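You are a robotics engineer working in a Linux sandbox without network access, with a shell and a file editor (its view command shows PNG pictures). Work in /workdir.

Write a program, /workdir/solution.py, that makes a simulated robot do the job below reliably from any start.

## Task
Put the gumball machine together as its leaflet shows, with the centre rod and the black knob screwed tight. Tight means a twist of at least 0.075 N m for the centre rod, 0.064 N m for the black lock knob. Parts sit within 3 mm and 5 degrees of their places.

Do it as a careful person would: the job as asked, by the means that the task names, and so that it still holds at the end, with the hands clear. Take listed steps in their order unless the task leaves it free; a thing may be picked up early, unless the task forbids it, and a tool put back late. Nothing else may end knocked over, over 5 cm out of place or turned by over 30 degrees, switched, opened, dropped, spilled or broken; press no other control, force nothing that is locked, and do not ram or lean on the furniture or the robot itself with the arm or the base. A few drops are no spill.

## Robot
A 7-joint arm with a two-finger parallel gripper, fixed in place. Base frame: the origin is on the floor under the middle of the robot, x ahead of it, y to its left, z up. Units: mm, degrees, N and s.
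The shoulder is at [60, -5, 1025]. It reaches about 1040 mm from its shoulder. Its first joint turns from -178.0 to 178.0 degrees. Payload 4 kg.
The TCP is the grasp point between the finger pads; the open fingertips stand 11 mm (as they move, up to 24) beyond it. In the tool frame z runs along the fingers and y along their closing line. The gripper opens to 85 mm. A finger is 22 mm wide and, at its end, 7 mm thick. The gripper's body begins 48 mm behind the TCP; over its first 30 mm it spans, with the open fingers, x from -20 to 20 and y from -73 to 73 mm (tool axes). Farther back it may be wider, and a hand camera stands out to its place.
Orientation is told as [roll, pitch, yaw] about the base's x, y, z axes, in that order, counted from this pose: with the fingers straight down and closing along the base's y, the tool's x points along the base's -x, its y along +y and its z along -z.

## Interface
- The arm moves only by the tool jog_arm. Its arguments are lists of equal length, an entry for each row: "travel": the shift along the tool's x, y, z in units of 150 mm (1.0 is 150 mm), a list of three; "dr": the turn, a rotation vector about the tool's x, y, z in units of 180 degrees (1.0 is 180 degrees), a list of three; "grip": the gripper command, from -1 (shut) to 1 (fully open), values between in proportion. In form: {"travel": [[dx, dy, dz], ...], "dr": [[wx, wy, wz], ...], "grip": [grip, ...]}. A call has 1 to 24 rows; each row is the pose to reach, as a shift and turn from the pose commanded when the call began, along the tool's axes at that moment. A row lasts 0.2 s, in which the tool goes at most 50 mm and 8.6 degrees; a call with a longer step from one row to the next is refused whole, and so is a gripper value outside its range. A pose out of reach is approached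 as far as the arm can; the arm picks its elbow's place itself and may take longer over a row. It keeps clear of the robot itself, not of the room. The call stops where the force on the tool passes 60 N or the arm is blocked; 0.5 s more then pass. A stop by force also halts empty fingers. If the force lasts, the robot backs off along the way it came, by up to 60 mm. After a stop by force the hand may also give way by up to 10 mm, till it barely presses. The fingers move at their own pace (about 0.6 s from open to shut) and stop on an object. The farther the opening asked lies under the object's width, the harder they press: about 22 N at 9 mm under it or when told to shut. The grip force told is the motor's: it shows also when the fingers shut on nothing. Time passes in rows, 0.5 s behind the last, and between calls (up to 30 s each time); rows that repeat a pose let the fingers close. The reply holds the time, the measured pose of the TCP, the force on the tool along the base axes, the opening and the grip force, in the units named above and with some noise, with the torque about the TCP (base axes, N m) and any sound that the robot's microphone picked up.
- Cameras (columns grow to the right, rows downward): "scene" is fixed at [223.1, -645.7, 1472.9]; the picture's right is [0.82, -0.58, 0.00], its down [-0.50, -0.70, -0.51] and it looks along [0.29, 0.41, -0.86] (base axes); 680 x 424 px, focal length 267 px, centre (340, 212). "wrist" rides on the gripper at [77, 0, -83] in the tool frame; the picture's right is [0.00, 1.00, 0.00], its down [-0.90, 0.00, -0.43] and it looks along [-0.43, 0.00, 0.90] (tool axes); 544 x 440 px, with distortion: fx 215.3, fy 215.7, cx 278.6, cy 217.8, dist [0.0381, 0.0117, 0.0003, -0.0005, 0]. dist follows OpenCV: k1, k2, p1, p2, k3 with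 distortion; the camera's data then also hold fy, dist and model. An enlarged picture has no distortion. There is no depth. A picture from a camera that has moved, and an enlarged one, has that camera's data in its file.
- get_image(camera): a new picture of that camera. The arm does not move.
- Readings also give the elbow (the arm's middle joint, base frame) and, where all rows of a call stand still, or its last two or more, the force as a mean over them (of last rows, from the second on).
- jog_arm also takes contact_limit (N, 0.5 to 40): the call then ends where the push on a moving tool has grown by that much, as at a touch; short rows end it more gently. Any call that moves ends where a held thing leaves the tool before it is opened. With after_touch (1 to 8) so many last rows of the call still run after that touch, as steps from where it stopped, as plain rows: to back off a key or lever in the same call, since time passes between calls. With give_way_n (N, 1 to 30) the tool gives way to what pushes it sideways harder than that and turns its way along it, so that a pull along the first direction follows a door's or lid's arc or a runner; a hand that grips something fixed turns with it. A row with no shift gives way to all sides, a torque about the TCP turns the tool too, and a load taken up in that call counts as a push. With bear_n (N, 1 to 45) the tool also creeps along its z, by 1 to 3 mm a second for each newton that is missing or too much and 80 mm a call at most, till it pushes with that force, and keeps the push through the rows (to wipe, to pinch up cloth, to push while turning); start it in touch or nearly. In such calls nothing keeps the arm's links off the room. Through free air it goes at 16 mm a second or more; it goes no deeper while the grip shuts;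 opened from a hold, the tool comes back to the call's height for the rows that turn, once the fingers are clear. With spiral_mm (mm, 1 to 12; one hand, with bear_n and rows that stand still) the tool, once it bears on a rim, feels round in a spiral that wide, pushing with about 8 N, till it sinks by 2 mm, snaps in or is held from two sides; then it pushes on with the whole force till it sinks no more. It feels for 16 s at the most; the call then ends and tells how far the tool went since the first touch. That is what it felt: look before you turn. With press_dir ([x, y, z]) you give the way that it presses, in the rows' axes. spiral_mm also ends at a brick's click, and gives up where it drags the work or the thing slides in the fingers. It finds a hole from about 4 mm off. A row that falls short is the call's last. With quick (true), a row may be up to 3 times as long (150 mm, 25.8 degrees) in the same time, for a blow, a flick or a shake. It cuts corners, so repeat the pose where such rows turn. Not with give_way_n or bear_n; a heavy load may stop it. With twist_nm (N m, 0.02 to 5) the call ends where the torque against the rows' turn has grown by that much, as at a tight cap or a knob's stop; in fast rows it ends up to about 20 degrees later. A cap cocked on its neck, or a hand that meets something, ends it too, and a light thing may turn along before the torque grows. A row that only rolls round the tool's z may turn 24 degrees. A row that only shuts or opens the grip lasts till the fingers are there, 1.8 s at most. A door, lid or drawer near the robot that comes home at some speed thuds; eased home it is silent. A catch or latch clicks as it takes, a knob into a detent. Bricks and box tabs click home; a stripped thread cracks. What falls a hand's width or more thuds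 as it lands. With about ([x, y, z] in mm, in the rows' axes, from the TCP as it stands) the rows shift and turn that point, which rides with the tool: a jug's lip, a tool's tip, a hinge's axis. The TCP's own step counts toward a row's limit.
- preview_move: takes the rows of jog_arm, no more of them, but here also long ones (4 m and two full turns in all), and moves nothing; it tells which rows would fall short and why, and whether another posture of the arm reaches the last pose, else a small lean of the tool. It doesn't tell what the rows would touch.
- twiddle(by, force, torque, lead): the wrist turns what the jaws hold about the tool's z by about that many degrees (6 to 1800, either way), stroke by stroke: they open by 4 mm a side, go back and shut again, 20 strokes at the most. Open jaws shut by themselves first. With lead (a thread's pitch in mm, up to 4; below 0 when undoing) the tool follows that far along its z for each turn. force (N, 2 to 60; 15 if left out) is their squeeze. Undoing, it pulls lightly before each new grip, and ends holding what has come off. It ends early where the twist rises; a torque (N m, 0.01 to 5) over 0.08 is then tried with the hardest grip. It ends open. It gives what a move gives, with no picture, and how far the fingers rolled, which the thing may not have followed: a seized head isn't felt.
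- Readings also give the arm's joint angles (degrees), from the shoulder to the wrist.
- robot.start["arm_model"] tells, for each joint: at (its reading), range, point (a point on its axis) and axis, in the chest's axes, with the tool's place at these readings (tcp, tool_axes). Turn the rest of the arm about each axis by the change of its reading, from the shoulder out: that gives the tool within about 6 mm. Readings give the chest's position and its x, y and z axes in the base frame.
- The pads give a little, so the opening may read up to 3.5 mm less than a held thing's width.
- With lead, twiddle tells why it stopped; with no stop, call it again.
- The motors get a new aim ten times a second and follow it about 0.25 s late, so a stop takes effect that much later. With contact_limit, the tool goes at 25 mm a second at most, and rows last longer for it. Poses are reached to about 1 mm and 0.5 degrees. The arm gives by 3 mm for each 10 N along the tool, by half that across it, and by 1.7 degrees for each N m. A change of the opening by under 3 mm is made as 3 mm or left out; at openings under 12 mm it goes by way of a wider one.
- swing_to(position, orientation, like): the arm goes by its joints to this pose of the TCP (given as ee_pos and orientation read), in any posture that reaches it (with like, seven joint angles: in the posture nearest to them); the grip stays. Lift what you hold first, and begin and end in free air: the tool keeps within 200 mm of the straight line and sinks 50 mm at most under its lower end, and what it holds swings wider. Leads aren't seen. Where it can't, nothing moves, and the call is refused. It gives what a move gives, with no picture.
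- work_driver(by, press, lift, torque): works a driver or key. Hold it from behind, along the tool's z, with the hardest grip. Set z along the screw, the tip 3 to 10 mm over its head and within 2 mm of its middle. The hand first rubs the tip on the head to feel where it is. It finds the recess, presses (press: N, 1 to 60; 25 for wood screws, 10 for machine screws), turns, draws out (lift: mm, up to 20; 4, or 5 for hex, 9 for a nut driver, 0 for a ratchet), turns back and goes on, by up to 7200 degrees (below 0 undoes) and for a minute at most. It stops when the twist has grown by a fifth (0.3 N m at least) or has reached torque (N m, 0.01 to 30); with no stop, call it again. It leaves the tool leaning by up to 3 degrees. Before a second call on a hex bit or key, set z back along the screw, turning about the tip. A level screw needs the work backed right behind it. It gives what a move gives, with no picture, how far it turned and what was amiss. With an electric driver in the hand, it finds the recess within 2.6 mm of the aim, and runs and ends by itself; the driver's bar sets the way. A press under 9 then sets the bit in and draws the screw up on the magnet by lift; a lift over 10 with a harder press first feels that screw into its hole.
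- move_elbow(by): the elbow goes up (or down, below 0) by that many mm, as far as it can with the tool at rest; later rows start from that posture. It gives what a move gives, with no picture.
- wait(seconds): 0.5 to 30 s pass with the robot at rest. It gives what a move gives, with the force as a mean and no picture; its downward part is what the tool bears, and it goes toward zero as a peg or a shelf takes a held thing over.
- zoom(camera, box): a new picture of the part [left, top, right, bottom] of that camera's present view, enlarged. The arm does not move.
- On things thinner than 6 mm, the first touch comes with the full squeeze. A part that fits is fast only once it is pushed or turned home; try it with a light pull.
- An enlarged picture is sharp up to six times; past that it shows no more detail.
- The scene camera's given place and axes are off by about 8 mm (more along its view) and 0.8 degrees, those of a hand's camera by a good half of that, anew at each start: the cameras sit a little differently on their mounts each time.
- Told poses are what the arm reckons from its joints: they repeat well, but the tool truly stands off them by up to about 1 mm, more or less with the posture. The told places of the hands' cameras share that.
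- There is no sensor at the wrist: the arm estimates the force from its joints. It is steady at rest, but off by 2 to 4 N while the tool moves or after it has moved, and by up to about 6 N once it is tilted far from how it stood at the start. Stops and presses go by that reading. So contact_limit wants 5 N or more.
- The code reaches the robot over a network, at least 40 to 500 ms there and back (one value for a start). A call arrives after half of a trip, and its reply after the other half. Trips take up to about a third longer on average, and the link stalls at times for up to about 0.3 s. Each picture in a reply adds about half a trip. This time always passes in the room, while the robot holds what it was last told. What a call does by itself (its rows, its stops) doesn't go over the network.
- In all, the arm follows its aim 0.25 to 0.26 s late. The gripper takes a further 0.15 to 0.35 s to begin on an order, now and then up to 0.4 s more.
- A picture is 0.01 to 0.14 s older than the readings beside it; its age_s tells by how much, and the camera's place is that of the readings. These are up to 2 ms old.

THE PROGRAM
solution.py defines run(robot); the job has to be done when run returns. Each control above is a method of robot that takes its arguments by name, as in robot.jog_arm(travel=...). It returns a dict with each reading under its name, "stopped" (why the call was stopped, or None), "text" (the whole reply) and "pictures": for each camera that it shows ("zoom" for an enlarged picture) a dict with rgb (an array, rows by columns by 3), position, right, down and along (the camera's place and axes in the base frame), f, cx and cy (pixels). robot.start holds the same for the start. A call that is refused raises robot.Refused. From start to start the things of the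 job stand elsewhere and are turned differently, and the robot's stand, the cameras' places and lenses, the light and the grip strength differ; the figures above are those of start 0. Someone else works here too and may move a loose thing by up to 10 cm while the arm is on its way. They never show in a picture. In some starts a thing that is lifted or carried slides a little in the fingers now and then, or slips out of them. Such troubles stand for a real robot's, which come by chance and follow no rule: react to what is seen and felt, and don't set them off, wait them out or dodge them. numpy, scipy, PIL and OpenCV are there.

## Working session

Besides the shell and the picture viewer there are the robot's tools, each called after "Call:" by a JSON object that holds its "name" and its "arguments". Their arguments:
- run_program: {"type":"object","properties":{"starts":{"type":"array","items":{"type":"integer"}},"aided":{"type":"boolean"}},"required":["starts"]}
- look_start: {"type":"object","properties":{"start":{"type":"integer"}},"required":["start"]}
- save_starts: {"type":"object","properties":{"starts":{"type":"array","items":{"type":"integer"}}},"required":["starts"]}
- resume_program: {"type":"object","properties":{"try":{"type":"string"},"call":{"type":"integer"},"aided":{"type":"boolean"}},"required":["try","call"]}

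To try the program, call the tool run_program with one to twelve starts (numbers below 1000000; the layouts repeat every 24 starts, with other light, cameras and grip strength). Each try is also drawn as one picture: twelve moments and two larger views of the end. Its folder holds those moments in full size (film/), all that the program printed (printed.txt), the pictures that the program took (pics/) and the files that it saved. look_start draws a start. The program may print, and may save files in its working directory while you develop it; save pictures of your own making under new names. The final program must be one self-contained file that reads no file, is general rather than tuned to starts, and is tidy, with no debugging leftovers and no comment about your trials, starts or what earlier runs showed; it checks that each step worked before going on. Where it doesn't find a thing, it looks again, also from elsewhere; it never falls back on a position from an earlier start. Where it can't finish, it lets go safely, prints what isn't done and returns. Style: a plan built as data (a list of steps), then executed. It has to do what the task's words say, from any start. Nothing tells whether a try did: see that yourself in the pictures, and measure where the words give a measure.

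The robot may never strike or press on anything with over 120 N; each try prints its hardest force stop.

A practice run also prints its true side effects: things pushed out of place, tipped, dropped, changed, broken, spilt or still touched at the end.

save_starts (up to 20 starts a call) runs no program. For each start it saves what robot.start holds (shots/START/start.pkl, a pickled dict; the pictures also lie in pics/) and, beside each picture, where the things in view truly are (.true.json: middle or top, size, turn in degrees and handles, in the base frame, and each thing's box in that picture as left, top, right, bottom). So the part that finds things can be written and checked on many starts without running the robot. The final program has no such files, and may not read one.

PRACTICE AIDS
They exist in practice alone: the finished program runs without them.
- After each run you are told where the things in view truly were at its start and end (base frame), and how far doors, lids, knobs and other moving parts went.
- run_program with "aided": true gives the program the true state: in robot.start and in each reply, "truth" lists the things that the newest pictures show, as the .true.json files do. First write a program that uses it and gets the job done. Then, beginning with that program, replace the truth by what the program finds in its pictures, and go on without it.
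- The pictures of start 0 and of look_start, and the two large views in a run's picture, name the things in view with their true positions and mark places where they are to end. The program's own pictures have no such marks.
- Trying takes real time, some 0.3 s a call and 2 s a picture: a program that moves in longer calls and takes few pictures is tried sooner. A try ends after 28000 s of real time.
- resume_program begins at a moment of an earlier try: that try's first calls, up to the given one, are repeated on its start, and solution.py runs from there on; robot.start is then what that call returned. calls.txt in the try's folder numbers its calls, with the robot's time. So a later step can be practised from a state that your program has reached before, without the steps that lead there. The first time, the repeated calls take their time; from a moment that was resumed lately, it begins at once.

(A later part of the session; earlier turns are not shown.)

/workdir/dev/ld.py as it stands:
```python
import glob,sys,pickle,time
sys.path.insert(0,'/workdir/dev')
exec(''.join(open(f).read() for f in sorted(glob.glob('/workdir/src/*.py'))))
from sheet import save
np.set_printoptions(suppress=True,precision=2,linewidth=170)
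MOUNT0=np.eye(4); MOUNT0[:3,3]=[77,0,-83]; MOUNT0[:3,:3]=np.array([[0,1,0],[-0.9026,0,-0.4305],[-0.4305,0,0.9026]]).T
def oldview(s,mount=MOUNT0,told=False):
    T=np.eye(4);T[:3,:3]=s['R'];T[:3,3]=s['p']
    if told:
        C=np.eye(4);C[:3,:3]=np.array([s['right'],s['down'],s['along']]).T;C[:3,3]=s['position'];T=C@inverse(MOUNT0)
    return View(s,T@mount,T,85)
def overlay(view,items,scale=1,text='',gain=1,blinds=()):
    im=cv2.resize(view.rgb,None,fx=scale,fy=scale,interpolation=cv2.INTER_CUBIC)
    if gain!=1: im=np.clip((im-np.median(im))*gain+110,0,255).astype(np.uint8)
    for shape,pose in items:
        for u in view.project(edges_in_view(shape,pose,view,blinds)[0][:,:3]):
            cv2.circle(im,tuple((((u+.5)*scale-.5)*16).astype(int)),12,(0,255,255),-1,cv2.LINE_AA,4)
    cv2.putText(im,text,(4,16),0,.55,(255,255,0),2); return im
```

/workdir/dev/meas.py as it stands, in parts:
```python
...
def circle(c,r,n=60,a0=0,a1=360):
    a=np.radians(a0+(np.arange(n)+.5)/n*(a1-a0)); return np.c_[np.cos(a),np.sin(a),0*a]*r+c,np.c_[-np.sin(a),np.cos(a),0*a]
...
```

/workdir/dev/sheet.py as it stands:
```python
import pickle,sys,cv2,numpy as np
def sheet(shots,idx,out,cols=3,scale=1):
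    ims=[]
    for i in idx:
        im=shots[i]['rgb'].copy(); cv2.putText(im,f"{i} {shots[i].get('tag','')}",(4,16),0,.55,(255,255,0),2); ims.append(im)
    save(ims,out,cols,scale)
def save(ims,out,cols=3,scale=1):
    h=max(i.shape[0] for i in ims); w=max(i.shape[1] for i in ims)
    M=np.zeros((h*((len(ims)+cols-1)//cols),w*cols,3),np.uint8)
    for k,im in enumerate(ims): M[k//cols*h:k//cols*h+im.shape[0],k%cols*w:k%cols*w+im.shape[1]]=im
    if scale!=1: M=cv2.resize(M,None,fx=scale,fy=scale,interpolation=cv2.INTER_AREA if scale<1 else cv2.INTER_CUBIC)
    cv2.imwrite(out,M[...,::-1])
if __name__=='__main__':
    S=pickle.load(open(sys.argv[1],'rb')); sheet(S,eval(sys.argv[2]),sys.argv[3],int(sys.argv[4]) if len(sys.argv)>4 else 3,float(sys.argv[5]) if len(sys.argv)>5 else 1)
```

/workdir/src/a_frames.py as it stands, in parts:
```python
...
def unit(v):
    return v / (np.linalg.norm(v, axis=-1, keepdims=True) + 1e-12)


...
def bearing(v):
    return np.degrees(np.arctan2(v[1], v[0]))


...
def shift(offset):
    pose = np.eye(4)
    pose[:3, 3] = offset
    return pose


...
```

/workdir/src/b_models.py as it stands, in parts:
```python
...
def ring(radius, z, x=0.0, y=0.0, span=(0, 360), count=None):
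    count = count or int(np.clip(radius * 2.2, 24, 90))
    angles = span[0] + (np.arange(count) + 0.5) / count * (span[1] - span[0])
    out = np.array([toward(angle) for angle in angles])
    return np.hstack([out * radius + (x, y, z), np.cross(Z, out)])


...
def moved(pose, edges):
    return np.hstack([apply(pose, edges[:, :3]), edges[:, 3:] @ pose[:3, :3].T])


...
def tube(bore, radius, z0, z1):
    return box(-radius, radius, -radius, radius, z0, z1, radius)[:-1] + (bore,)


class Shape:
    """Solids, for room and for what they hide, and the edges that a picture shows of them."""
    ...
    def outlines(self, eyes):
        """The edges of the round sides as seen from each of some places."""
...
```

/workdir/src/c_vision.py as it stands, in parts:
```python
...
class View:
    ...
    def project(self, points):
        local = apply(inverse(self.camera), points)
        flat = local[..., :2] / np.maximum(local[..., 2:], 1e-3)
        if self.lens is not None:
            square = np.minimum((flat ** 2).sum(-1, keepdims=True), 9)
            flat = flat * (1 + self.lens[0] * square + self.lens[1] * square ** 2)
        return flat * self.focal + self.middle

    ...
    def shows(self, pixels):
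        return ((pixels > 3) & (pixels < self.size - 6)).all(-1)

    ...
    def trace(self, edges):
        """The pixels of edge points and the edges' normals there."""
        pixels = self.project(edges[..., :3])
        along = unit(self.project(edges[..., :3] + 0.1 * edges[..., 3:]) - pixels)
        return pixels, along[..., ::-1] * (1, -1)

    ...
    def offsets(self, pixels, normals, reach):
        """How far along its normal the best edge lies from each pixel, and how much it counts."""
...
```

```bash
cd /workdir; cat dev/lib0.py; cat solution.py | tail -120; cat dev/meas.py
```

```text
import numpy as np, cv2, pickle
from scipy.spatial.transform import Rotation as Rot
R0=np.diag([-1.,1,-1])
CAMP=np.array([77.,0,-83]); CAMR=np.array([[0,1,0],[-0.9022,0,-0.4313],[-0.4313,0,0.9022]]).T
def unit(v): v=np.asarray(v,float); return v/np.linalg.norm(v)
def Rz(a): return Rot.from_euler('z',a,degrees=True).as_matrix()
def dirv(a): return np.array([np.cos(np.radians(a)),np.sin(np.radians(a)),0.])
def wrap(a): return (a+180)%360-180
def down(psi,tilt=0):
    """tool x toward azimuth psi; tilt>0 points fingers toward +psi"""
    return Rz(psi-180)@R0@Rot.from_euler('y',tilt,degrees=True).as_matrix()
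class Kin:
    def __init__(s,st):
        m=st['arm_model']; s.at=np.array(m['at']); s.rng=np.array(m['range']); o=np.array(st['chest position'])
        s.pt=np.array(m['point'])+o; s.ax=np.array([unit(a) for a in m['axis']]); s.tcp=np.array(m['tcp'])+o; s.R=np.array(m['tool_axes']).T
    def fk(s,q):
        R,t,ax,pt=np.eye(3),np.zeros(3),[],[]
        for a,c,d in zip(s.ax,s.pt,np.radians(q-s.at)):
            ax.append(R@a); pt.append(R@c+t); Ri=cv2.Rodrigues(a*d)[0]; t=t+R@(c-Ri@c); R=R@Ri
        p=R@s.tcp+t; ax=np.array(ax)
        return p,R@s.R,np.vstack([np.cross(ax,p-np.array(pt)).T,ax.T*300])
    def ik(s,p,R):
        w=p-R[:,2]*309.5; az=np.degrees(np.arctan2(w[1],w[0]-60)); psi=np.degrees(np.arctan2(R[0,1],-R[1,1]))+180
        psi=np.degrees(np.arctan2(R[1,1],R[0,1]))+90
        q=np.array([az,45,0,70,0,65,wrap(psi-az)])
        for _ in range(40):
            pp,RR,J=s.fk(q); e=np.r_[p-pp,cv2.Rodrigues(R@RR.T)[0].ravel()*300]; J[:,2]=0
            if np.linalg.norm(e)<.2: q[6]=wrap(q[6]); return q
            d=np.degrees(J.T@np.linalg.solve(J@J.T+np.eye(6)*30,e)); q=q+d*min(1,20/abs(d).max()); q[3]=max(q[3],3)
        return None
    def ok(s,p,R):
        q=s.ik(p,R); return q is not None and q[3]>15 and 12<q[5]<110 and abs(q[6])<165
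class Arm:
    def __init__(s,robot):
        s.robot=robot; s.take(robot.start); s.p,s.R=s.mp.copy(),s.mR.copy(); s.g=1.0; s.shots=[]; s.K=Kin(robot.start)
    def take(s,r):
        s.r=r
        if 'ee_pos' in r:
            s.mp=np.array(r['ee_pos'],float); s.mR=Rot.from_euler('xyz',r['orientation'],degrees=True).as_matrix()@R0
            s.q=np.array(r['joint angles'])
        return r
    def jog(s,poses,g=None,**kw):
        if g is not None: s.g=g
        tr=[list(s.R.T@(p-s.p)/150) for p,R in poses]
        dr=[list(Rot.from_matrix(s.R.T@R).as_rotvec()/np.pi) for p,R in poses]
        r=s.take(s.robot.jog_arm(travel=tr,dr=dr,grip=[s.g]*len(poses),**kw))
        if r['stopped'] or 'bear_n' in kw or 'give_way_n' in kw: s.p,s.R=s.mp.copy(),s.mR.copy()
        else:
            s.p,s.R=np.array(poses[-1][0],float),poses[-1][1]
            e=s.err()
            if np.linalg.norm(e[0])>4 or np.linalg.norm(e[1])>2:
                print('SHORT',e,[l for l in r['text'].split('\n') if 'reach' in l]); r['stopped']='short'; s.p,s.R=s.mp.copy(),s.mR.copy()
        return r
    def move(s,p,R=None,g=None,step=35,hold=1,**kw):
        R=s.R if R is None else R; p=np.array(p,float)
        p0,Ra=s.p.copy(),s.R.copy()
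        # split to twist about base z and remaining swing
        psi0=np.degrees(np.arctan2(Ra[0,1],-Ra[1,1])); psi1=np.degrees(np.arctan2(R[0,1],-R[1,1]))
        az0=np.degrees(np.arctan2(p0[1],p0[0]-60)); az1=np.degrees(np.arctan2(p[1],p[0]-60))
        d=wrap(psi1-psi0); j=s.q[6]+d-wrap(az1-az0)
        if abs(j)>180: d-=360*np.sign(j)
        sw=Rot.from_matrix(Ra.T@Rz(-d)@R).as_rotvec()
        n=int(max(1,np.ceil(max(np.linalg.norm(p-p0)/step,(abs(d)+np.degrees(np.linalg.norm(sw)))/8))))
        poses=[(p0+(p-p0)*t,Rz(d*t)@Ra@Rot.from_rotvec(sw*t).as_matrix()) for t in np.arange(1,n+1)/n]
        poses+=[poses[-1]]*hold
        for i in range(0,len(poses),20):
            r=s.jog(poses[i:i+20],g,**kw)
            if r['stopped']: print('STOP',r['stopped']); break
        return r
    def err(s): return np.round(s.mp-s.p,2),np.round(np.degrees(Rot.from_matrix(s.mR@s.R.T).as_rotvec()),2)
    def view(s,target,psi,tilt,dist,up=15):
        R=down(psi,tilt); a=np.radians(up)
        ray=R@CAMR@np.array([0,-np.sin(a),np.cos(a)])
        return np.array(target)-ray*dist-R@CAMP,R
    def zoom(s,target,size,tag=''):
        C=s.mp+s.mR@CAMP; v=(s.mR@CAMR).T@(np.array(target)-C)
        x,y=v[0]/v[2],v[1]/v[2]; r2=x*x+y*y; k=1+.0381*r2+.0117*r2*r2
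        u,w=278.6+215.3*x*k,217.8+215.7*y*k; h=size/2/v[2]*215.3
        r=s.robot.zoom(camera='wrist',box=[int(max(0,u-h*544/440)),int(max(0,w-h)),int(min(544,u+h*544/440)),int(min(440,w+h))])
        s.shots.append(dict(r['pictures']['zoom'],tag=tag,p=s.mp,R=s.mR,q=s.q)); return r
    def wide(s,tag=''):
        r=s.take(s.robot.get_image(camera='wrist')); s.shots.append(dict(r['pictures']['wrist'],tag=tag,p=s.mp,R=s.mR,q=s.q)); return r
    def save(s): pickle.dump(s.shots,open('shots.pkl','wb'))

    def side(s,target,psi,h,lat=0,inw=0):
        """upright tool; camera h above the target, target lat to the picture's right and inw toward the tool"""
        R=down(psi); C=np.array(target,float)+[0,0,h]-R[:,1]*lat+R[:,0]*inw
        return C-R@CAMP,R
def show(r): print([l for l in r['text'].split('\n') if not l.startswith(('chest','elbow','joint'))])
def run(robot):
    print(robot.start.keys())
    def up(ds,**kw): show(robot.jog_arm(travel=[[0,0,-d/150] for d in ds],dr=[[0,0,0]]*len(ds),grip=[-1]*len(ds),**kw))
    up([6.25,12.5,18.75,25,25]); show(robot.wait(seconds=2)); up([0]); up([0,0,0,0,0]); up([5]); up([5,5,5]); up([-10,-10,-10]); up([-10,-10,-10]);up([-10,-10,-10]);up([-5,-5,-5])
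import numpy as np, cv2, pickle, sys
sys.path.insert(0,'dev')
from scipy.optimize import least_squares
from scipy.spatial.transform import Rotation as Rot
from sheet import save
def Rz(a): return Rot.from_euler('z',a,degrees=True).as_matrix()
def cam(s,cal):
    M=np.array([s['right'],s['down'],s['along']]).T
    u,_,vt=np.linalg.svd(M); M=u@vt
    return s['position']+M@cal[:3], M@cv2.Rodrigues(np.radians(cal[3:6]))[0]
def proj(s,P,cal):
    C,M=cam(s,cal); v=(np.atleast_2d(P)-C)@M; x,y=v[:,0]/v[:,2],v[:,1]/v[:,2]
    if 'dist' in s:
        k1,k2,p1,p2,k3=s['dist']; r=x*x+y*y; k=1+k1*r+k2*r*r+k3*r**3
        x,y=x*k+2*p1*x*y+p2*(r+2*x*x),y*k+p1*(r+2*y*y)+2*p2*x*y
    return np.c_[s['f']*x+s['cx']-.5,s.get('fy',s['f'])*y+s['cy']-.5]
def ray(s,uv,cal):
    C,M=cam(s,cal); d=M@np.array([(uv[0]+.5-s['cx'])/s['f'],(uv[1]+.5-s['cy'])/s.get('fy',s['f']),1]); return C,d/np.linalg.norm(d)
def tri(obs,cal):
    A=np.zeros((3,3));b=np.zeros(3);L=[]
    for s,uv in obs:
        C,d=ray(s,uv,cal); Q=np.eye(3)-np.outer(d,d); A+=Q;b+=Q@C;L.append((Q,C))
    X=np.linalg.solve(A,b); return X,[round(float(np.linalg.norm(Q@(X-C))),2) for Q,C in L]
def circle(c,r,n=60,a0=0,a1=360):
    a=np.radians(a0+(np.arange(n)+.5)/n*(a1-a0)); return np.c_[np.cos(a),np.sin(a),0*a]*r+c,np.c_[-np.sin(a),np.cos(a),0*a]
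def seg(a,b,n=12,m=.08):
    a,b=np.array(a,float),np.array(b,float); t=np.linspace(m,1-m,n)[:,None]; return a+(b-a)*t,np.tile((b-a)/np.linalg.norm(b-a),(n,1))
def match(s,P,T,cal,rng):
    if 'F' not in s: s['F']=cv2.GaussianBlur(np.sqrt(s['rgb'].astype(np.float32))*16,(0,0),.7)
    u=proj(s,P,cal); t=proj(s,P+T*.1,cal)-u; t/=np.linalg.norm(t,axis=1)[:,None]+1e-9; n=np.c_[-t[:,1],t[:,0]]
    k=np.arange(-rng-1,rng+1.01,.5); prof=0
    for o in (-2,-1,0,1,2):
        g=(u+t*o)[:,None]+n[:,None]*k[None,:,None]
        prof=prof+cv2.remap(s['F'],g[...,0].astype(np.float32),g[...,1].astype(np.float32),cv2.INTER_LINEAR,borderMode=cv2.BORDER_REPLICATE)/5
    G=np.linalg.norm(prof[:,2:]-prof[:,:-2],axis=2); k=k[1:-1]
    W=G*np.exp(-.5*(k/rng)**2); W[:,1:-1]*=(G[:,1:-1]>=G[:,2:])&(G[:,1:-1]>=G[:,:-2]); W[:,0]=W[:,-1]=0
    i=np.clip(W.argmax(1),1,len(k)-2); j=np.arange(len(u)); a,b,c=G[j,i-1],G[j,i],G[j,i+1]
    off=k[i]+.5*np.clip(.5*(a-c)/(a-2*b+c-1e-9),-1,1)
    h,w=s['rgb'].shape[:2]; ok=(W[j,i]>2)&(u[:,0]>3)&(u[:,0]<w-4)&(u[:,1]>3)&(u[:,1]<h-4)
    return u+n*off[:,None],n,ok
def fit(S,model,par,free,cal,fitcal=False,ranges=(12,8,5,3,2,2),verbose=True):
    """model(par, shot index, camera position) -> list of (P,T)"""
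    par=dict(par); cal=np.array(cal,float)
    def get(par,i,cal):
        L=model(par,i,cam(S[i],cal0)[0]); return np.vstack([l[0] for l in L]),np.vstack([l[1] for l in L])
    for rng in ranges:
        cal0=cal.copy()
        Ms={i:match(S[i],*get(par,i,cal),cal,rng) for i in S}
        def un(x):
            p=dict(par); p.update(zip(free,x)); return p,(x[len(free):] if fitcal else cal)
        def res(x):
            p,c=un(x); return np.concatenate([((proj(S[i],get(p,i,c)[0],c)-m[0])*m[1]).sum(1)[m[2]] for i,m in Ms.items()])
        o=least_squares(res,np.r_[[par[k] for k in free],cal if fitcal else []],loss='cauchy',f_scale=max(.5,rng/5),max_nfev=15)
        par,cal=un(o.x)
    if verbose: print({k:round(float(par[k]),2) for k in free},'cal',cal.round(2),'med',np.median(abs(o.fun)).round(2),len(o.fun))
    return par,cal
def draw(S,model,par,cal,out,cols=2,scale=1):
    ims=[]
    for i,s in S.items():
        im=cv2.resize(s['rgb'],None,fx=scale,fy=scale,interpolation=cv2.INTER_CUBIC)
        for P,T in model(par,i,cam(s,cal)[0]):
            for u in proj(s,P,cal):
                if abs(u).max()<3000: cv2.circle(im,tuple((((u+.5)*scale-.5)*16).astype(int)),14,(0,255,255),-1,cv2.LINE_AA,4)
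        cv2.putText(im,str(i),(4,16),0,.55,(255,255,0),2); ims.append(im)
    save(ims,out,cols)
```

View /workdir/tmp/a.png

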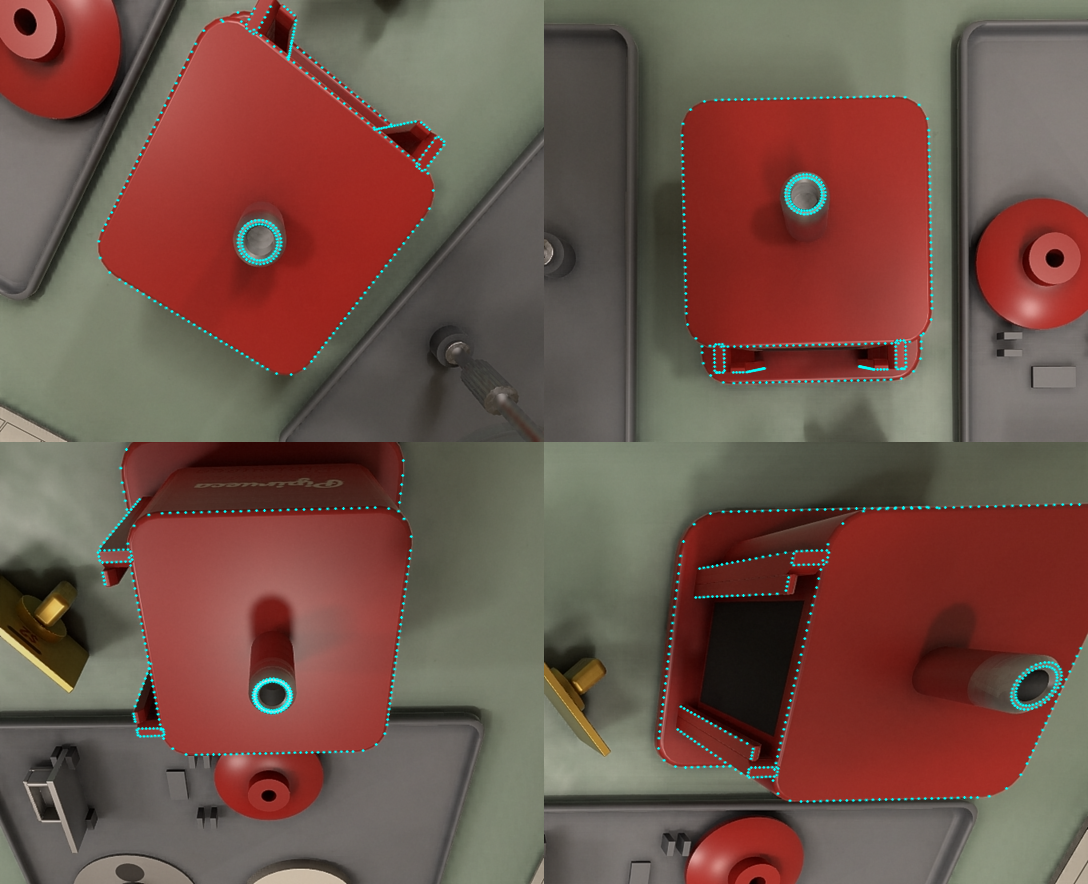

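```bash
cd /workdir; cat dev/sheet.py; ls shots/0 shots/0/pics start0/pics; python3 - <<'E'
import json,glob
for f in glob.glob('shots/0/pics/*true.json')[:1]:
    d=json.load(open(f))
    print(json.dumps(d)[:5000])
E
```

```text
import pickle,sys,cv2,numpy as np
def sheet(shots,idx,out,cols=3,scale=1):
    ims=[]
    for i in idx:
        im=shots[i]['rgb'].copy(); cv2.putText(im,f"{i} {shots[i].get('tag','')}",(4,16),0,.55,(255,255,0),2); ims.append(im)
    save(ims,out,cols,scale)
def save(ims,out,cols=3,scale=1):
    h=max(i.shape[0] for i in ims); w=max(i.shape[1] for i in ims)
    M=np.zeros((h*((len(ims)+cols-1)//cols),w*cols,3),np.uint8)
    for k,im in enumerate(ims): M[k//cols*h:k//cols*h+im.shape[0],k%cols*w:k%cols*w+im.shape[1]]=im
    if scale!=1: M=cv2.resize(M,None,fx=scale,fy=scale,interpolation=cv2.INTER_AREA if scale<1 else cv2.INTER_CUBIC)
    cv2.imwrite(out,M[...,::-1])
if __name__=='__main__':
    S=pickle.load(open(sys.argv[1],'rb')); sheet(S,eval(sys.argv[2]),sys.argv[3],int(sys.argv[4]) if len(sys.argv)>4 else 3,float(sys.argv[5]) if len(sys.argv)>5 else 1)
shots/0:
pics
start.pkl

shots/0/pics:
000_scene.json
000_scene.png
000_scene.true.json
000_wrist.json
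000_wrist.png
000_wrist.true.json

start0/pics:
000_scene.json
000_scene.png
000_wrist.json
000_wrist.png
{"time_s": 0.0, "things": [{"name": "red machine body", "centre": [435.0, -524.0, 804.0], "size": [120.0, 126.0, 129.0], "yaw": -134.0, "tilt": 0, "foot_top_z": [740.0, 869.0], "box": [15, 124, 147, 220]}, {"name": "gumball chute", "centre": [241.0, -520.0, 761.0], "size": [60.0, 28.0, 35.0], "yaw": -135.0, "tilt": 0, "foot_top_z": [744.0, 779.0], "box": [-3, 15, 75, 70]}, {"name": "coin mechanism", "centre": [349.0, -456.0, 762.0], "size": [60.0, 28.0, 47.0], "yaw": 84.0, "tilt": 7, "foot_top_z": [737.0, 787.0], "box": [87, 110, 143, 134]}, {"name": "red hopper", "centre": [537.0, -261.0, 756.0], "size": [112.0, 112.0, 24.0], "yaw": -136.0, "tilt": 0, "foot_top_z": [744.0, 768.0], "box": [214, 192, 266, 243]}, {"name": "white dosing wheel", "centre": [271.0, -719.0, 755.0], "size": [92.0, 92.0, 22.0], "yaw": -135.0, "tilt": 0, "foot_top_z": [744.0, 766.0]}, {"name": "silver brush plate", "centre": [182.0, -624.0, 751.0], "size": [100.0, 100.0, 15.0], "yaw": -135.0, "tilt": 0, "foot_top_z": [744.0, 759.0], "box": [-27, -30, -6, 27]}, {"name": "clear globe", "centre": [655.0, -394.0, 796.0], "size": [122.0, 122.0, 104.0], "yaw": 172.0, "tilt": 0, "foot_top_z": [744.0, 848.0], "box": [153, 243, 213, 295]}, {"name": "red globe lid", "centre": [347.0, -612.0, 757.0], "size": [70.0, 70.0, 26.0], "yaw": -62.0, "tilt": 0, "foot_top_z": [744.0, 770.0], "box": [-5, 94, 53, 143]}, {"name": "centre rod", "centre": [540.0, -429.0, 812.0], "size": [16.0, 16.0, 127.0], "yaw": -136.0, "tilt": 0, "foot_top_z": [748.0, 875.0], "box": [127, 218, 166, 253]}, {"name": "black lock knob", "centre": [439.0, -315.0, 753.0], "size": [29.0, 29.0, 19.0], "yaw": 93.0, "tilt": 0, "foot_top_z": [744.0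, 763.0], "box": [202, 166, 218, 182]}, {"name": "grey parts tray", "centre": [569.0, -352.0, 749.0], "size": [240.0, 320.0, 18.0], "yaw": -136.0, "tilt": 0, "foot_top_z": [740.0, 758.0], "box": [117, 139, 287, 296]}]}
```

```bash
cd /workdir; python3 dev/sheet.py runs/006_start6/shots.pkl "[3,4,5,6,7,8]" tmp/a.png 3; python3 dev/sheet.py runs/005_start0/shots.pkl "[39,40,41,42,43,44]" tmp/b.png 3; cat dev/e3.py; cat runs/006_start6/printed.txt | head -50
```

```text
def run(robot):
    A=Arm(robot); T={t['name'].split()[-1]:t for t in robot.start['truth']}
    c={k:np.array(t['centre']) for k,t in T.items()}
    A.move([330,-400,980],down(-50))
    for i,b in enumerate([[0,0,680,424]]): pass
    b=c['body']+dirv(T['body']['yaw']+90)*3; b[2]=869
    for psi in (-150,-60,30):
        p,R=A.side(b,psi,150,0,60); A.move(p,R,hold=3); A.zoom(b,110,'body')
    for k,psi,tilt,d,size,dz in (('rod',-47,50,200,150,0),('rod',-47,50,200,60,-35),('rod',-47,50,200,60,35),('globe',-25,50,240,150,0),('globe',-25,50,240,80,35),('globe',-25,50,240,120,-30),('globe',-25,20,240,150,0)):
        p,R=A.view(c[k]+[0,0,dz],psi,tilt,d,8)
        if dz==0: A.move([A.p[0],A.p[1],960]); A.move([p[0],p[1],960],R); A.move(p,R,hold=3); print(p,A.q)
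        A.zoom(c[k]+[0,0,dz],size,k)
    A.move([A.p[0],A.p[1],960]); A.move([330,-400,1000],down(-50,60))
    for g in (1,.4,-.2,-.7,-1):
        r=A.move(A.p,A.R,g,hold=5); print(g,r['opening'],r['gripper_force']); A.wide('g%.1f'%g)
        s=robot.start['pictures']['scene']; v=np.array([s['right'],s['down'],s['along']])@(A.p-A.R[:,2]*70-s['position']); u=v[:2]/v[2]*s['f']+[s['cx'],s['cy']]
        if g in(1,-1): A.shots.append(dict(robot.zoom(camera='scene',box=[int(max(0,u[0]-110)),int(max(0,u[1]-70)),int(min(680,u[0]+110)),int(min(424,u[1]+70))])['pictures']['zoom'],tag='scene',p=A.mp,R=A.mR))
    A.move([300,-380,1150],down(-50,140),1); A.wide('up')
    A.move([330,-400,980],down(-50))
    A.move(b+[0,0,40],down(-140),-.1); r=A.move(b+[0,0,0],hold=3); print(r['text'])
    r=A.move(A.p,g=-1,hold=5); print(r['text']); r=A.take(robot.wait(seconds=1)); print(r['text'])
    r=A.move(b+[0,0,25],step=8); r=A.take(robot.wait(seconds=1)); print(r['text']); A.wide('lift')
    A.move(A.p,down(-50)); A.move(A.p+[-30,40,0],down(30))
    r=A.jog([(A.p+[0,0,-d],A.R) for d in (8,16,20,23,26,29)],contact_limit=6); print(r['text'])
    A.move(A.p,g=0,hold=4); A.move(A.p+[0,0,60]); A.wide('end')
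    A.save()
[ 404.42143951 -404.8203411   868.43446709] [-81.7  41.8 -41.3 133.9 -23.  -42.6  38.8]
[ 467.05908322 -408.53155451  886.18871925] [-91.1  45.5 -48.4 120.9  -8.3 -17.8  49.5]
[ 521.85389486 -434.0827948   931.44877823] [-52.1  37.5  -8.9  78.9  -2.4  45.4  22.5]
1 85.2 0.1
0.4 60.4 0.0
-0.2 34.4 0.1
-0.7 13.2 0.0
-1 0.0 21.5
SHORT (array([  27.8,  -18.9, -141.7]), array([ 5.789e+01,  4.863e+01, -2.000e-02])) ['out of reach, approached as far as the arm can: row 1 (row 1: joint 4 at its end (1 is at the shoulder); short by 7.0 mm and 4.0 degrees)']
STOP short
clock: 67.6
ee_pos: [379.3, -587.5, 869.5]
orientation: [0.0, 0.2, 40.0]
force: [-1.2, 0.2, 0.2]
mean force: [-1.2, -0.1, 0.16]
torque: [0.14, -0.12, 0.18]
opening: 38.0
gripper_force: 0.0
joint angles: [-58.1, 58.9, 10.7, 42.8, -9.2, 78.8, -74.5]
elbow: [245.9, -309.0, 1241.0]
joints allow a turn about the tool's z of: [110.0, -270.0]
chest position: [0.1, 0.0, 1024.6]
chest axes: [[1.0, 0.0, 0.0], [0.0, 1.0, 0.0], [0.0, 0.0, 1.0]]
clock: 70.0
ee_pos: [378.6, -587.4, 869.6]
orientation: [0.1, 0.2, 40.0]
force: [-3.5, 2.7, -0.1]
mean force: [-2.85, 1.95, 0.44]
torque: [0.13, -0.37, 0.1]
opening: 15.6
gripper_force: 28.8
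joint angles: [-58.1, 58.9, 10.7, 42.9, -9.2, 78.9, -74.5]
elbow: [245.9, -309.0, 1241.0]
joints allow a turn about the tool's z of: [110.0, -270.0]
chest position: [0.1, 0.1, 1024.6]
chest axes: [[1.0, 0.0, 0.0], [0.0, 1.0, -0.0001], [0.0, 0.0001, 1.0]]
clock: 71.8
ee_pos: [378.6, -587.4, 869.6]
orientation: [0.1, 0.2, 40.0]
force: [-3.5, 2.6, 0.1]
mean force: [-3.49, 2.72, 0.5]
torque: [0.14, -0.37, 0.11]
opening: 15.6
gripper_force: 28.4
joint angles: [-58.1, 58.9, 10.7, 42.9, -9.2, 78.9, -74.5]
elbow: [245.9, -309.0, 1241.0]
chest position: [0.1, 0.1, 1024.6]
chest axes: [[1.0, 0.0, 0.0], [0.0, 1.0, -0.0001], [0.0, 0.0001, 1.0]]
SHORT (array([ -1.9,   2.9, -22.8]), array([1.43, 0.94, 0.  ])) []
STOP short
```

View /workdir/start0/pics/000_scene.png

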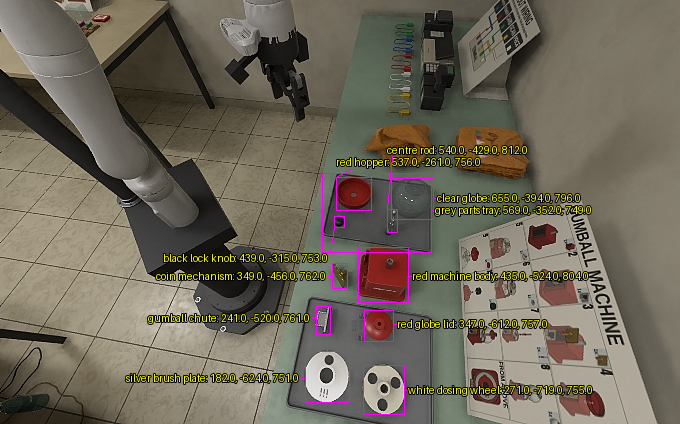

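View /workdir/tmp/a.png

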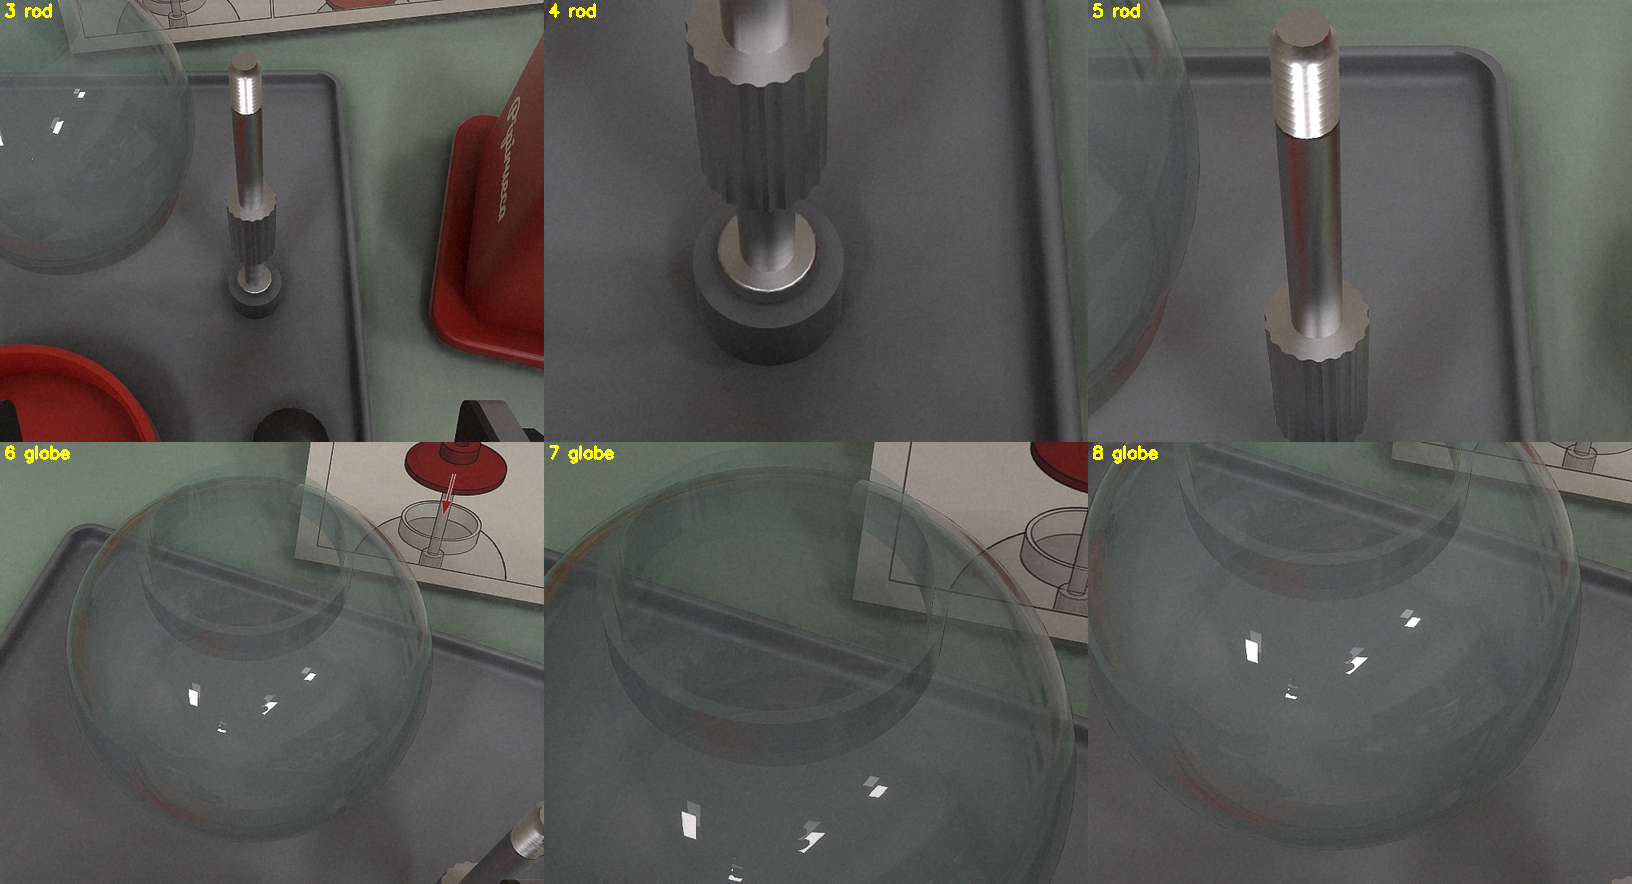

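View /workdir/tmp/b.png

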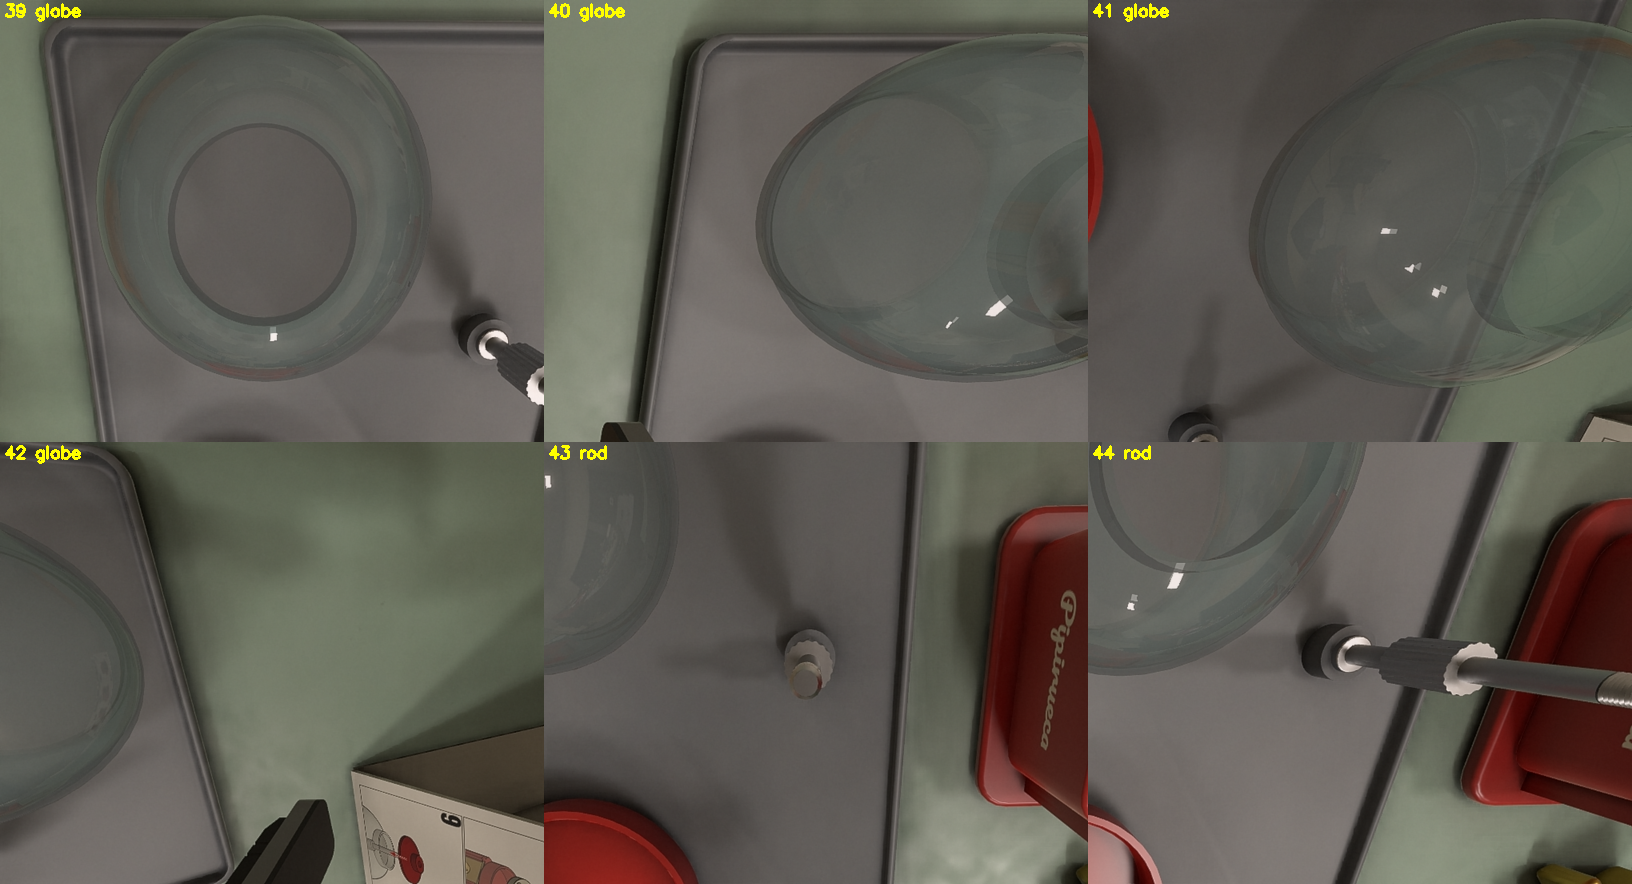

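```bash
cd /workdir; cat > dev/dim.py <<'E'
# dimension fitting on top of the final vision code
from scipy.optimize import least_squares
def dimfit(views, model, par, free, reaches=(8,6,4,3,2,2), verbose=True):
    """model(par, view index, eye) -> edges in the base frame"""
    par=dict(par)
    for reach in reaches:
        marks=[]
        for i,v in enumerate(views):
            e=model(par,i,v.eye); px,n=v.trace(e); ok=v.shows(px); off,w=v.offsets(np.clip(px,-50,700),n,reach)
            marks.append((px+n*off[:,None],n,np.sqrt(w)*ok))
        def res(x):
            p=dict(par); p.update(zip(free,x))
            return np.concatenate([((v.project(model(p,i,v.eye)[:,:3])-m[0])*m[1]).sum(1)*m[2] for i,(v,m) in enumerate(zip(views,marks))])
        o=least_squares(res,[par[k] for k in free],loss='cauchy',f_scale=max(.4,reach/6),max_nfev=15)
        par.update(zip(free,o.x))
    if verbose: print({k:round(float(par[k]),2) for k in free},'med',np.median(abs(o.fun[o.fun!=0])).round(2))
    return par
def dimdraw(views,model,par,out,cols=2,gain=1,scale=1):
    ims=[]
    for i,v in enumerate(views):
        im=cv2.resize(v.rgb,None,fx=scale,fy=scale,interpolation=cv2.INTER_CUBIC)
        if gain!=1: im=np.clip((im-np.median(im))*gain+110,0,255).astype(np.uint8)
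        for u in v.project(model(par,i,v.eye)[:,:3]):
            if abs(u).max()<3000: cv2.circle(im,tuple((((u+.5)*scale-.5)*16).astype(int)),12,(0,255,255),-1,cv2.LINE_AA,4)
        ims.append(im)
    save(ims,out,cols)
def pillar(r,z0,z1,eye,n=12):
    d=np.linalg.norm(eye[:2]); s=r/d; side=unit(np.cross(Z,eye)); out=[]
    for sg in (1,-1):
        o=r*(sg*side*np.sqrt(1-s*s)+np.cross(side,Z)*s)
        zz=np.linspace(z0,z1,n); out.append(np.c_[o+zz[:,None]*Z,np.tile(Z,(n,1))])
    return np.vstack(out)
def ball(r,z,eye):
    return Shape([tube(0,1,0,1)],ball=(r,z)).outlines(eye[None])[0]
E
cat > dev/t2.py <<'E'
exec(open('/workdir/dev/ld.py').read()); exec(open('/workdir/dev/dim.py').read())
A=pickle.load(open('runs/005_start0/shots.pkl','rb')); B=pickle.load(open('runs/006_start6/shots.pkl','rb'))
M=pickle.load(open('dev/mounts.pkl','rb'))
import json
T={t['name'].split()[-1]:t for t in json.load(open('shots/6/pics/000_scene.true.json'))['things']}
print(T['globe'],T['rod'])
V=[oldview(B[i],M['6']) for i in (6,7,9)]+[oldview(A[i],M['5']) for i in (39,40,41)]
def gm(p,i,eye):
    o=np.array([p['x6'],p['y6'],744]) if i<3 else np.array([p['x5'],p['y5'],744]); e=eye-o; a=bearing(e)
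    L=[ball(p['R'],p['zc'],e),ring(p['ro'],p['zt'],count=60),ring(p['ri'],p['zt'],count=60)]
    if i in(0,1): L.append(ring(p['ro'],p['zn'],span=(a-60,a+60),count=30))
    if i in(4,5): L.append(ring(p['rb'],0,span=(a-45,a+45),count=30))
    return moved(shift(o),np.vstack(L))
p=dict(x6=T['globe']['centre'][0],y6=T['globe']['centre'][1],x5=655,y5=-394,R=61,zc=42,ro=28,ri=25,zt=104,zn=95,rb=51)
p=dimfit(V,gm,p,['x6','y6','x5','y5','zc','R'],(14,10,6))
p=dimfit(V,gm,p,list(p),(10,8,6,4,3,3))
dimdraw(V,gm,p,'tmp/a.png',3,gain=2.5)
E
python3 dev/t2.py
```

```text
{'name': 'clear globe', 'centre': [571.0, -457.0, 796.0], 'size': [122.0, 122.0, 104.0], 'yaw': -135.0, 'tilt': 0, 'foot_top_z': [744.0, 848.0], 'box': [347, 331, 398, 390]} {'name': 'centre rod', 'centre': [468.0, -473.0, 812.0], 'size': [16.0, 16.0, 127.0], 'yaw': -136.0, 'tilt': 0, 'foot_top_z': [748.0, 875.0], 'box': [354, 312, 361, 321]}
{'x6': 570.08, 'y6': -457.03, 'x5': 654.44, 'y5': -394.16, 'zc': 43.76, 'R': 60.84} med 1.34
{'x6': 571.33, 'y6': -456.79, 'x5': 654.91, 'y5': -394.29, 'R': 60.93, 'zc': 43.7, 'ro': 26.42, 'ri': 26.42, 'zt': 103.79, 'zn': 91.78, 'rb': 48.84} med 0.37
```

View /workdir/tmp/a.png

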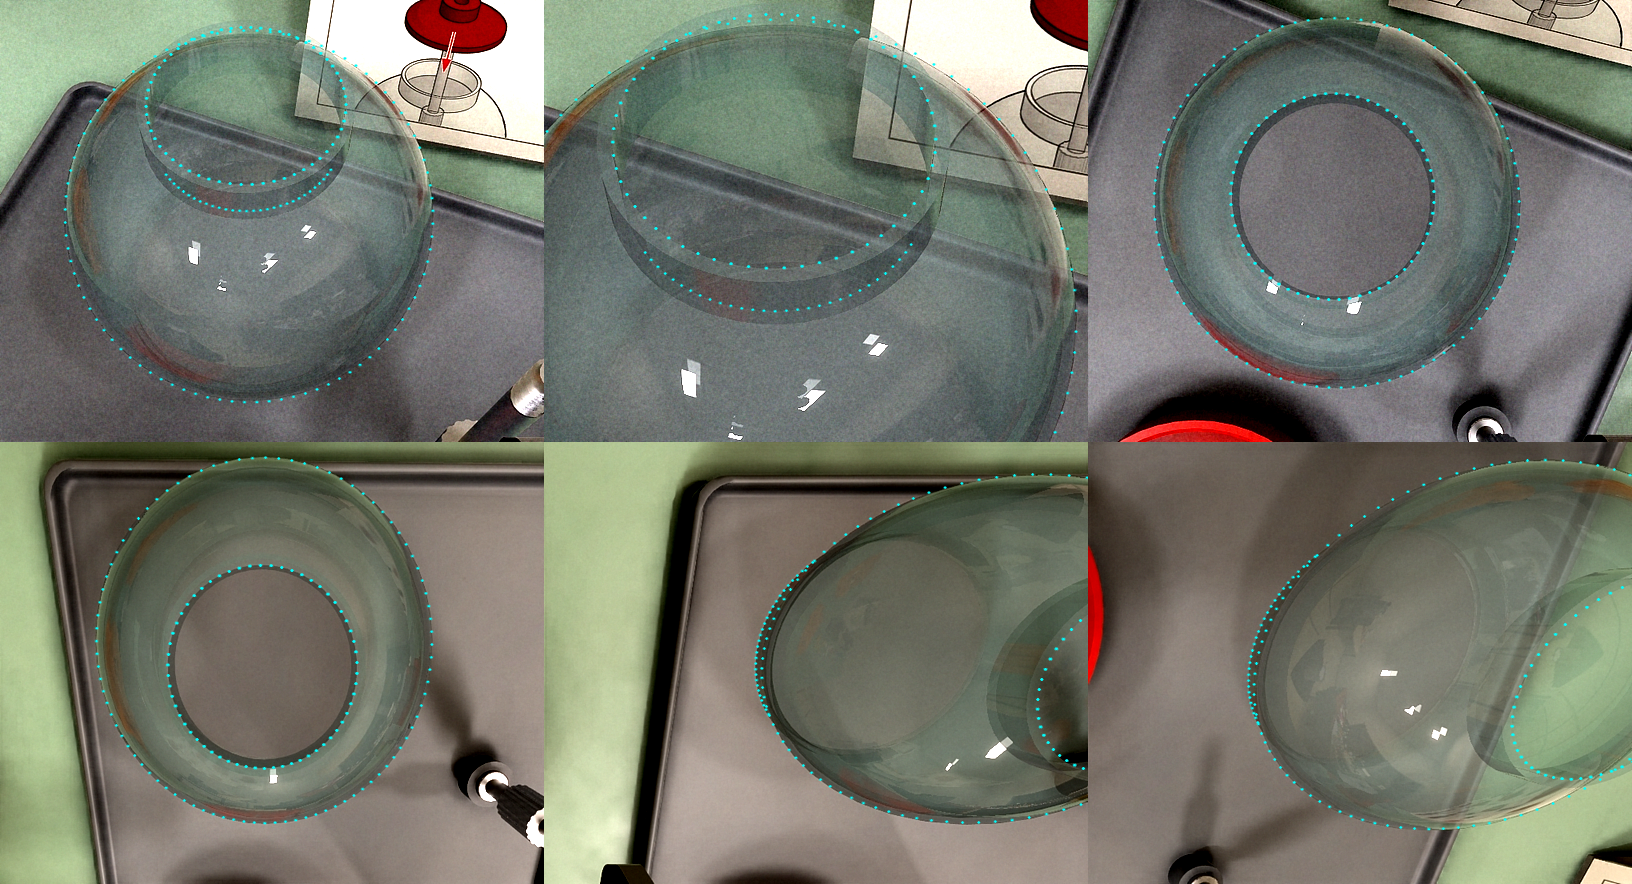

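```bash
cd /workdir; cat > dev/t2.py <<'E'
exec(open('/workdir/dev/ld.py').read()); exec(open('/workdir/dev/dim.py').read())
A=pickle.load(open('runs/005_start0/shots.pkl','rb')); B=pickle.load(open('runs/006_start6/shots.pkl','rb'))
M=pickle.load(open('dev/mounts.pkl','rb'))
V=[oldview(B[i],M['6']) for i in (6,7,9)]+[oldview(A[i],M['5']) for i in (39,40,41)]
def gm(p,i,eye):
    o=np.array([p['x6'],p['y6'],744]) if i<3 else np.array([p['x5'],p['y5'],744]); e=eye-o; a=bearing(e)
    L=[ball(p['R'],p['zc'],e),ring(p['ri'],p['zt'],count=60)]
    if i in(0,1): L+= [ring(p['ro'],p['zn'],span=(a-60,a+60),count=30),ring(p['ro'],p['zt'],span=(a-80,a+80),count=30)]
    if i in(2,3): L+= [ring(p['ri'],p['zi'],count=60)]
    if i in(4,5): L.append(ring(p['rb'],0,span=(a-35,a+35),count=30))
    return moved(shift(o),np.vstack(L))
p=dict(x6=571.3,y6=-456.8,x5=654.9,y5=-394.3,R=61,zc=43.7,ro=29,ri=26.4,zt=104,zn=92,rb=49,zi=92)
p=dimfit(V,gm,p,list(p),(4,3,3,2))
dimdraw(V[1:3],gm,p,'tmp/a.png',3,gain=2.5)
V=[oldview(B[i],M['6']) for i in (3,4,5)]+[oldview(A[i],M['5']) for i in (43,44,45)]
def rm(p,i,eye):
    o=np.array([p['x6'],p['y6'],748]) if i<3 else np.array([p['x5'],p['y5'],748]); e=eye-o; a=bearing(e)
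    o2=o; sp=(a-75,a+75)
    L=[ring(p['rt'],p['zt'],count=24)]
    if i!=3: L+=[pillar(p['r'],80,108,e),pillar(p['r2'],114,122,e,6),pillar(p['rk'],42,64,e),ring(p['rk']-.3,p['zk1'],span=(a-120,a+120),count=30),ring(p['rk']-.3,p['zk0'],span=sp,count=20),ring(p['rc'],p['zc'],span=(a-110,a+110),count=24),ring(p['r'],p['zth'],span=sp,count=12),ring(p['r'],p['zk1'],span=sp,count=12),ring(p['r'],p['zc'],span=sp,count=12),ring(p['rs'],p['zs'],span=sp),ring(p['rs'],-4,span=sp)]
    return moved(shift(o),np.vstack(L))
p=dict(x6=468,y6=-473,x5=540,y5=-429,rt=3,zt=127,r=4,r2=4,rk=8,zk1=69,zk0=39,rc=7,zc=12,zth=113,rs=11,zs=7)
p=dimfit(V,rm,p,['x6','y6','x5','y5'],(12,8,6))
p=dimfit(V,rm,p,list(p),(10,8,6,4,3,3,2))
dimdraw(V,rm,p,'tmp/b.png',3,gain=1.5)
E
python3 dev/t2.py
```

```text
{'x6': 571.32, 'y6': -456.8, 'x5': 654.91, 'y5': -394.29, 'R': 60.86, 'zc': 44.1, 'ro': 28.96, 'ri': 26.43, 'zt': 103.78, 'zn': 91.82, 'rb': 48.79, 'zi': 91.65} med 0.32
{'x6': 468.43, 'y6': -473.42, 'x5': 539.71, 'y5': -429.02} med 0.81
{'x6': 468.2, 'y6': -473.21, 'x5': 539.66, 'y5': -428.84, 'rt': 2.96, 'zt': 126.72, 'r': 3.97, 'r2': 3.99, 'rk': 8.17, 'zk1': 69.85, 'zk0': 39.85, 'rc': 6.98, 'zc': 14.16, 'zth': 113.54, 'rs': 10.84, 'zs': 9.89} med 0.24
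```

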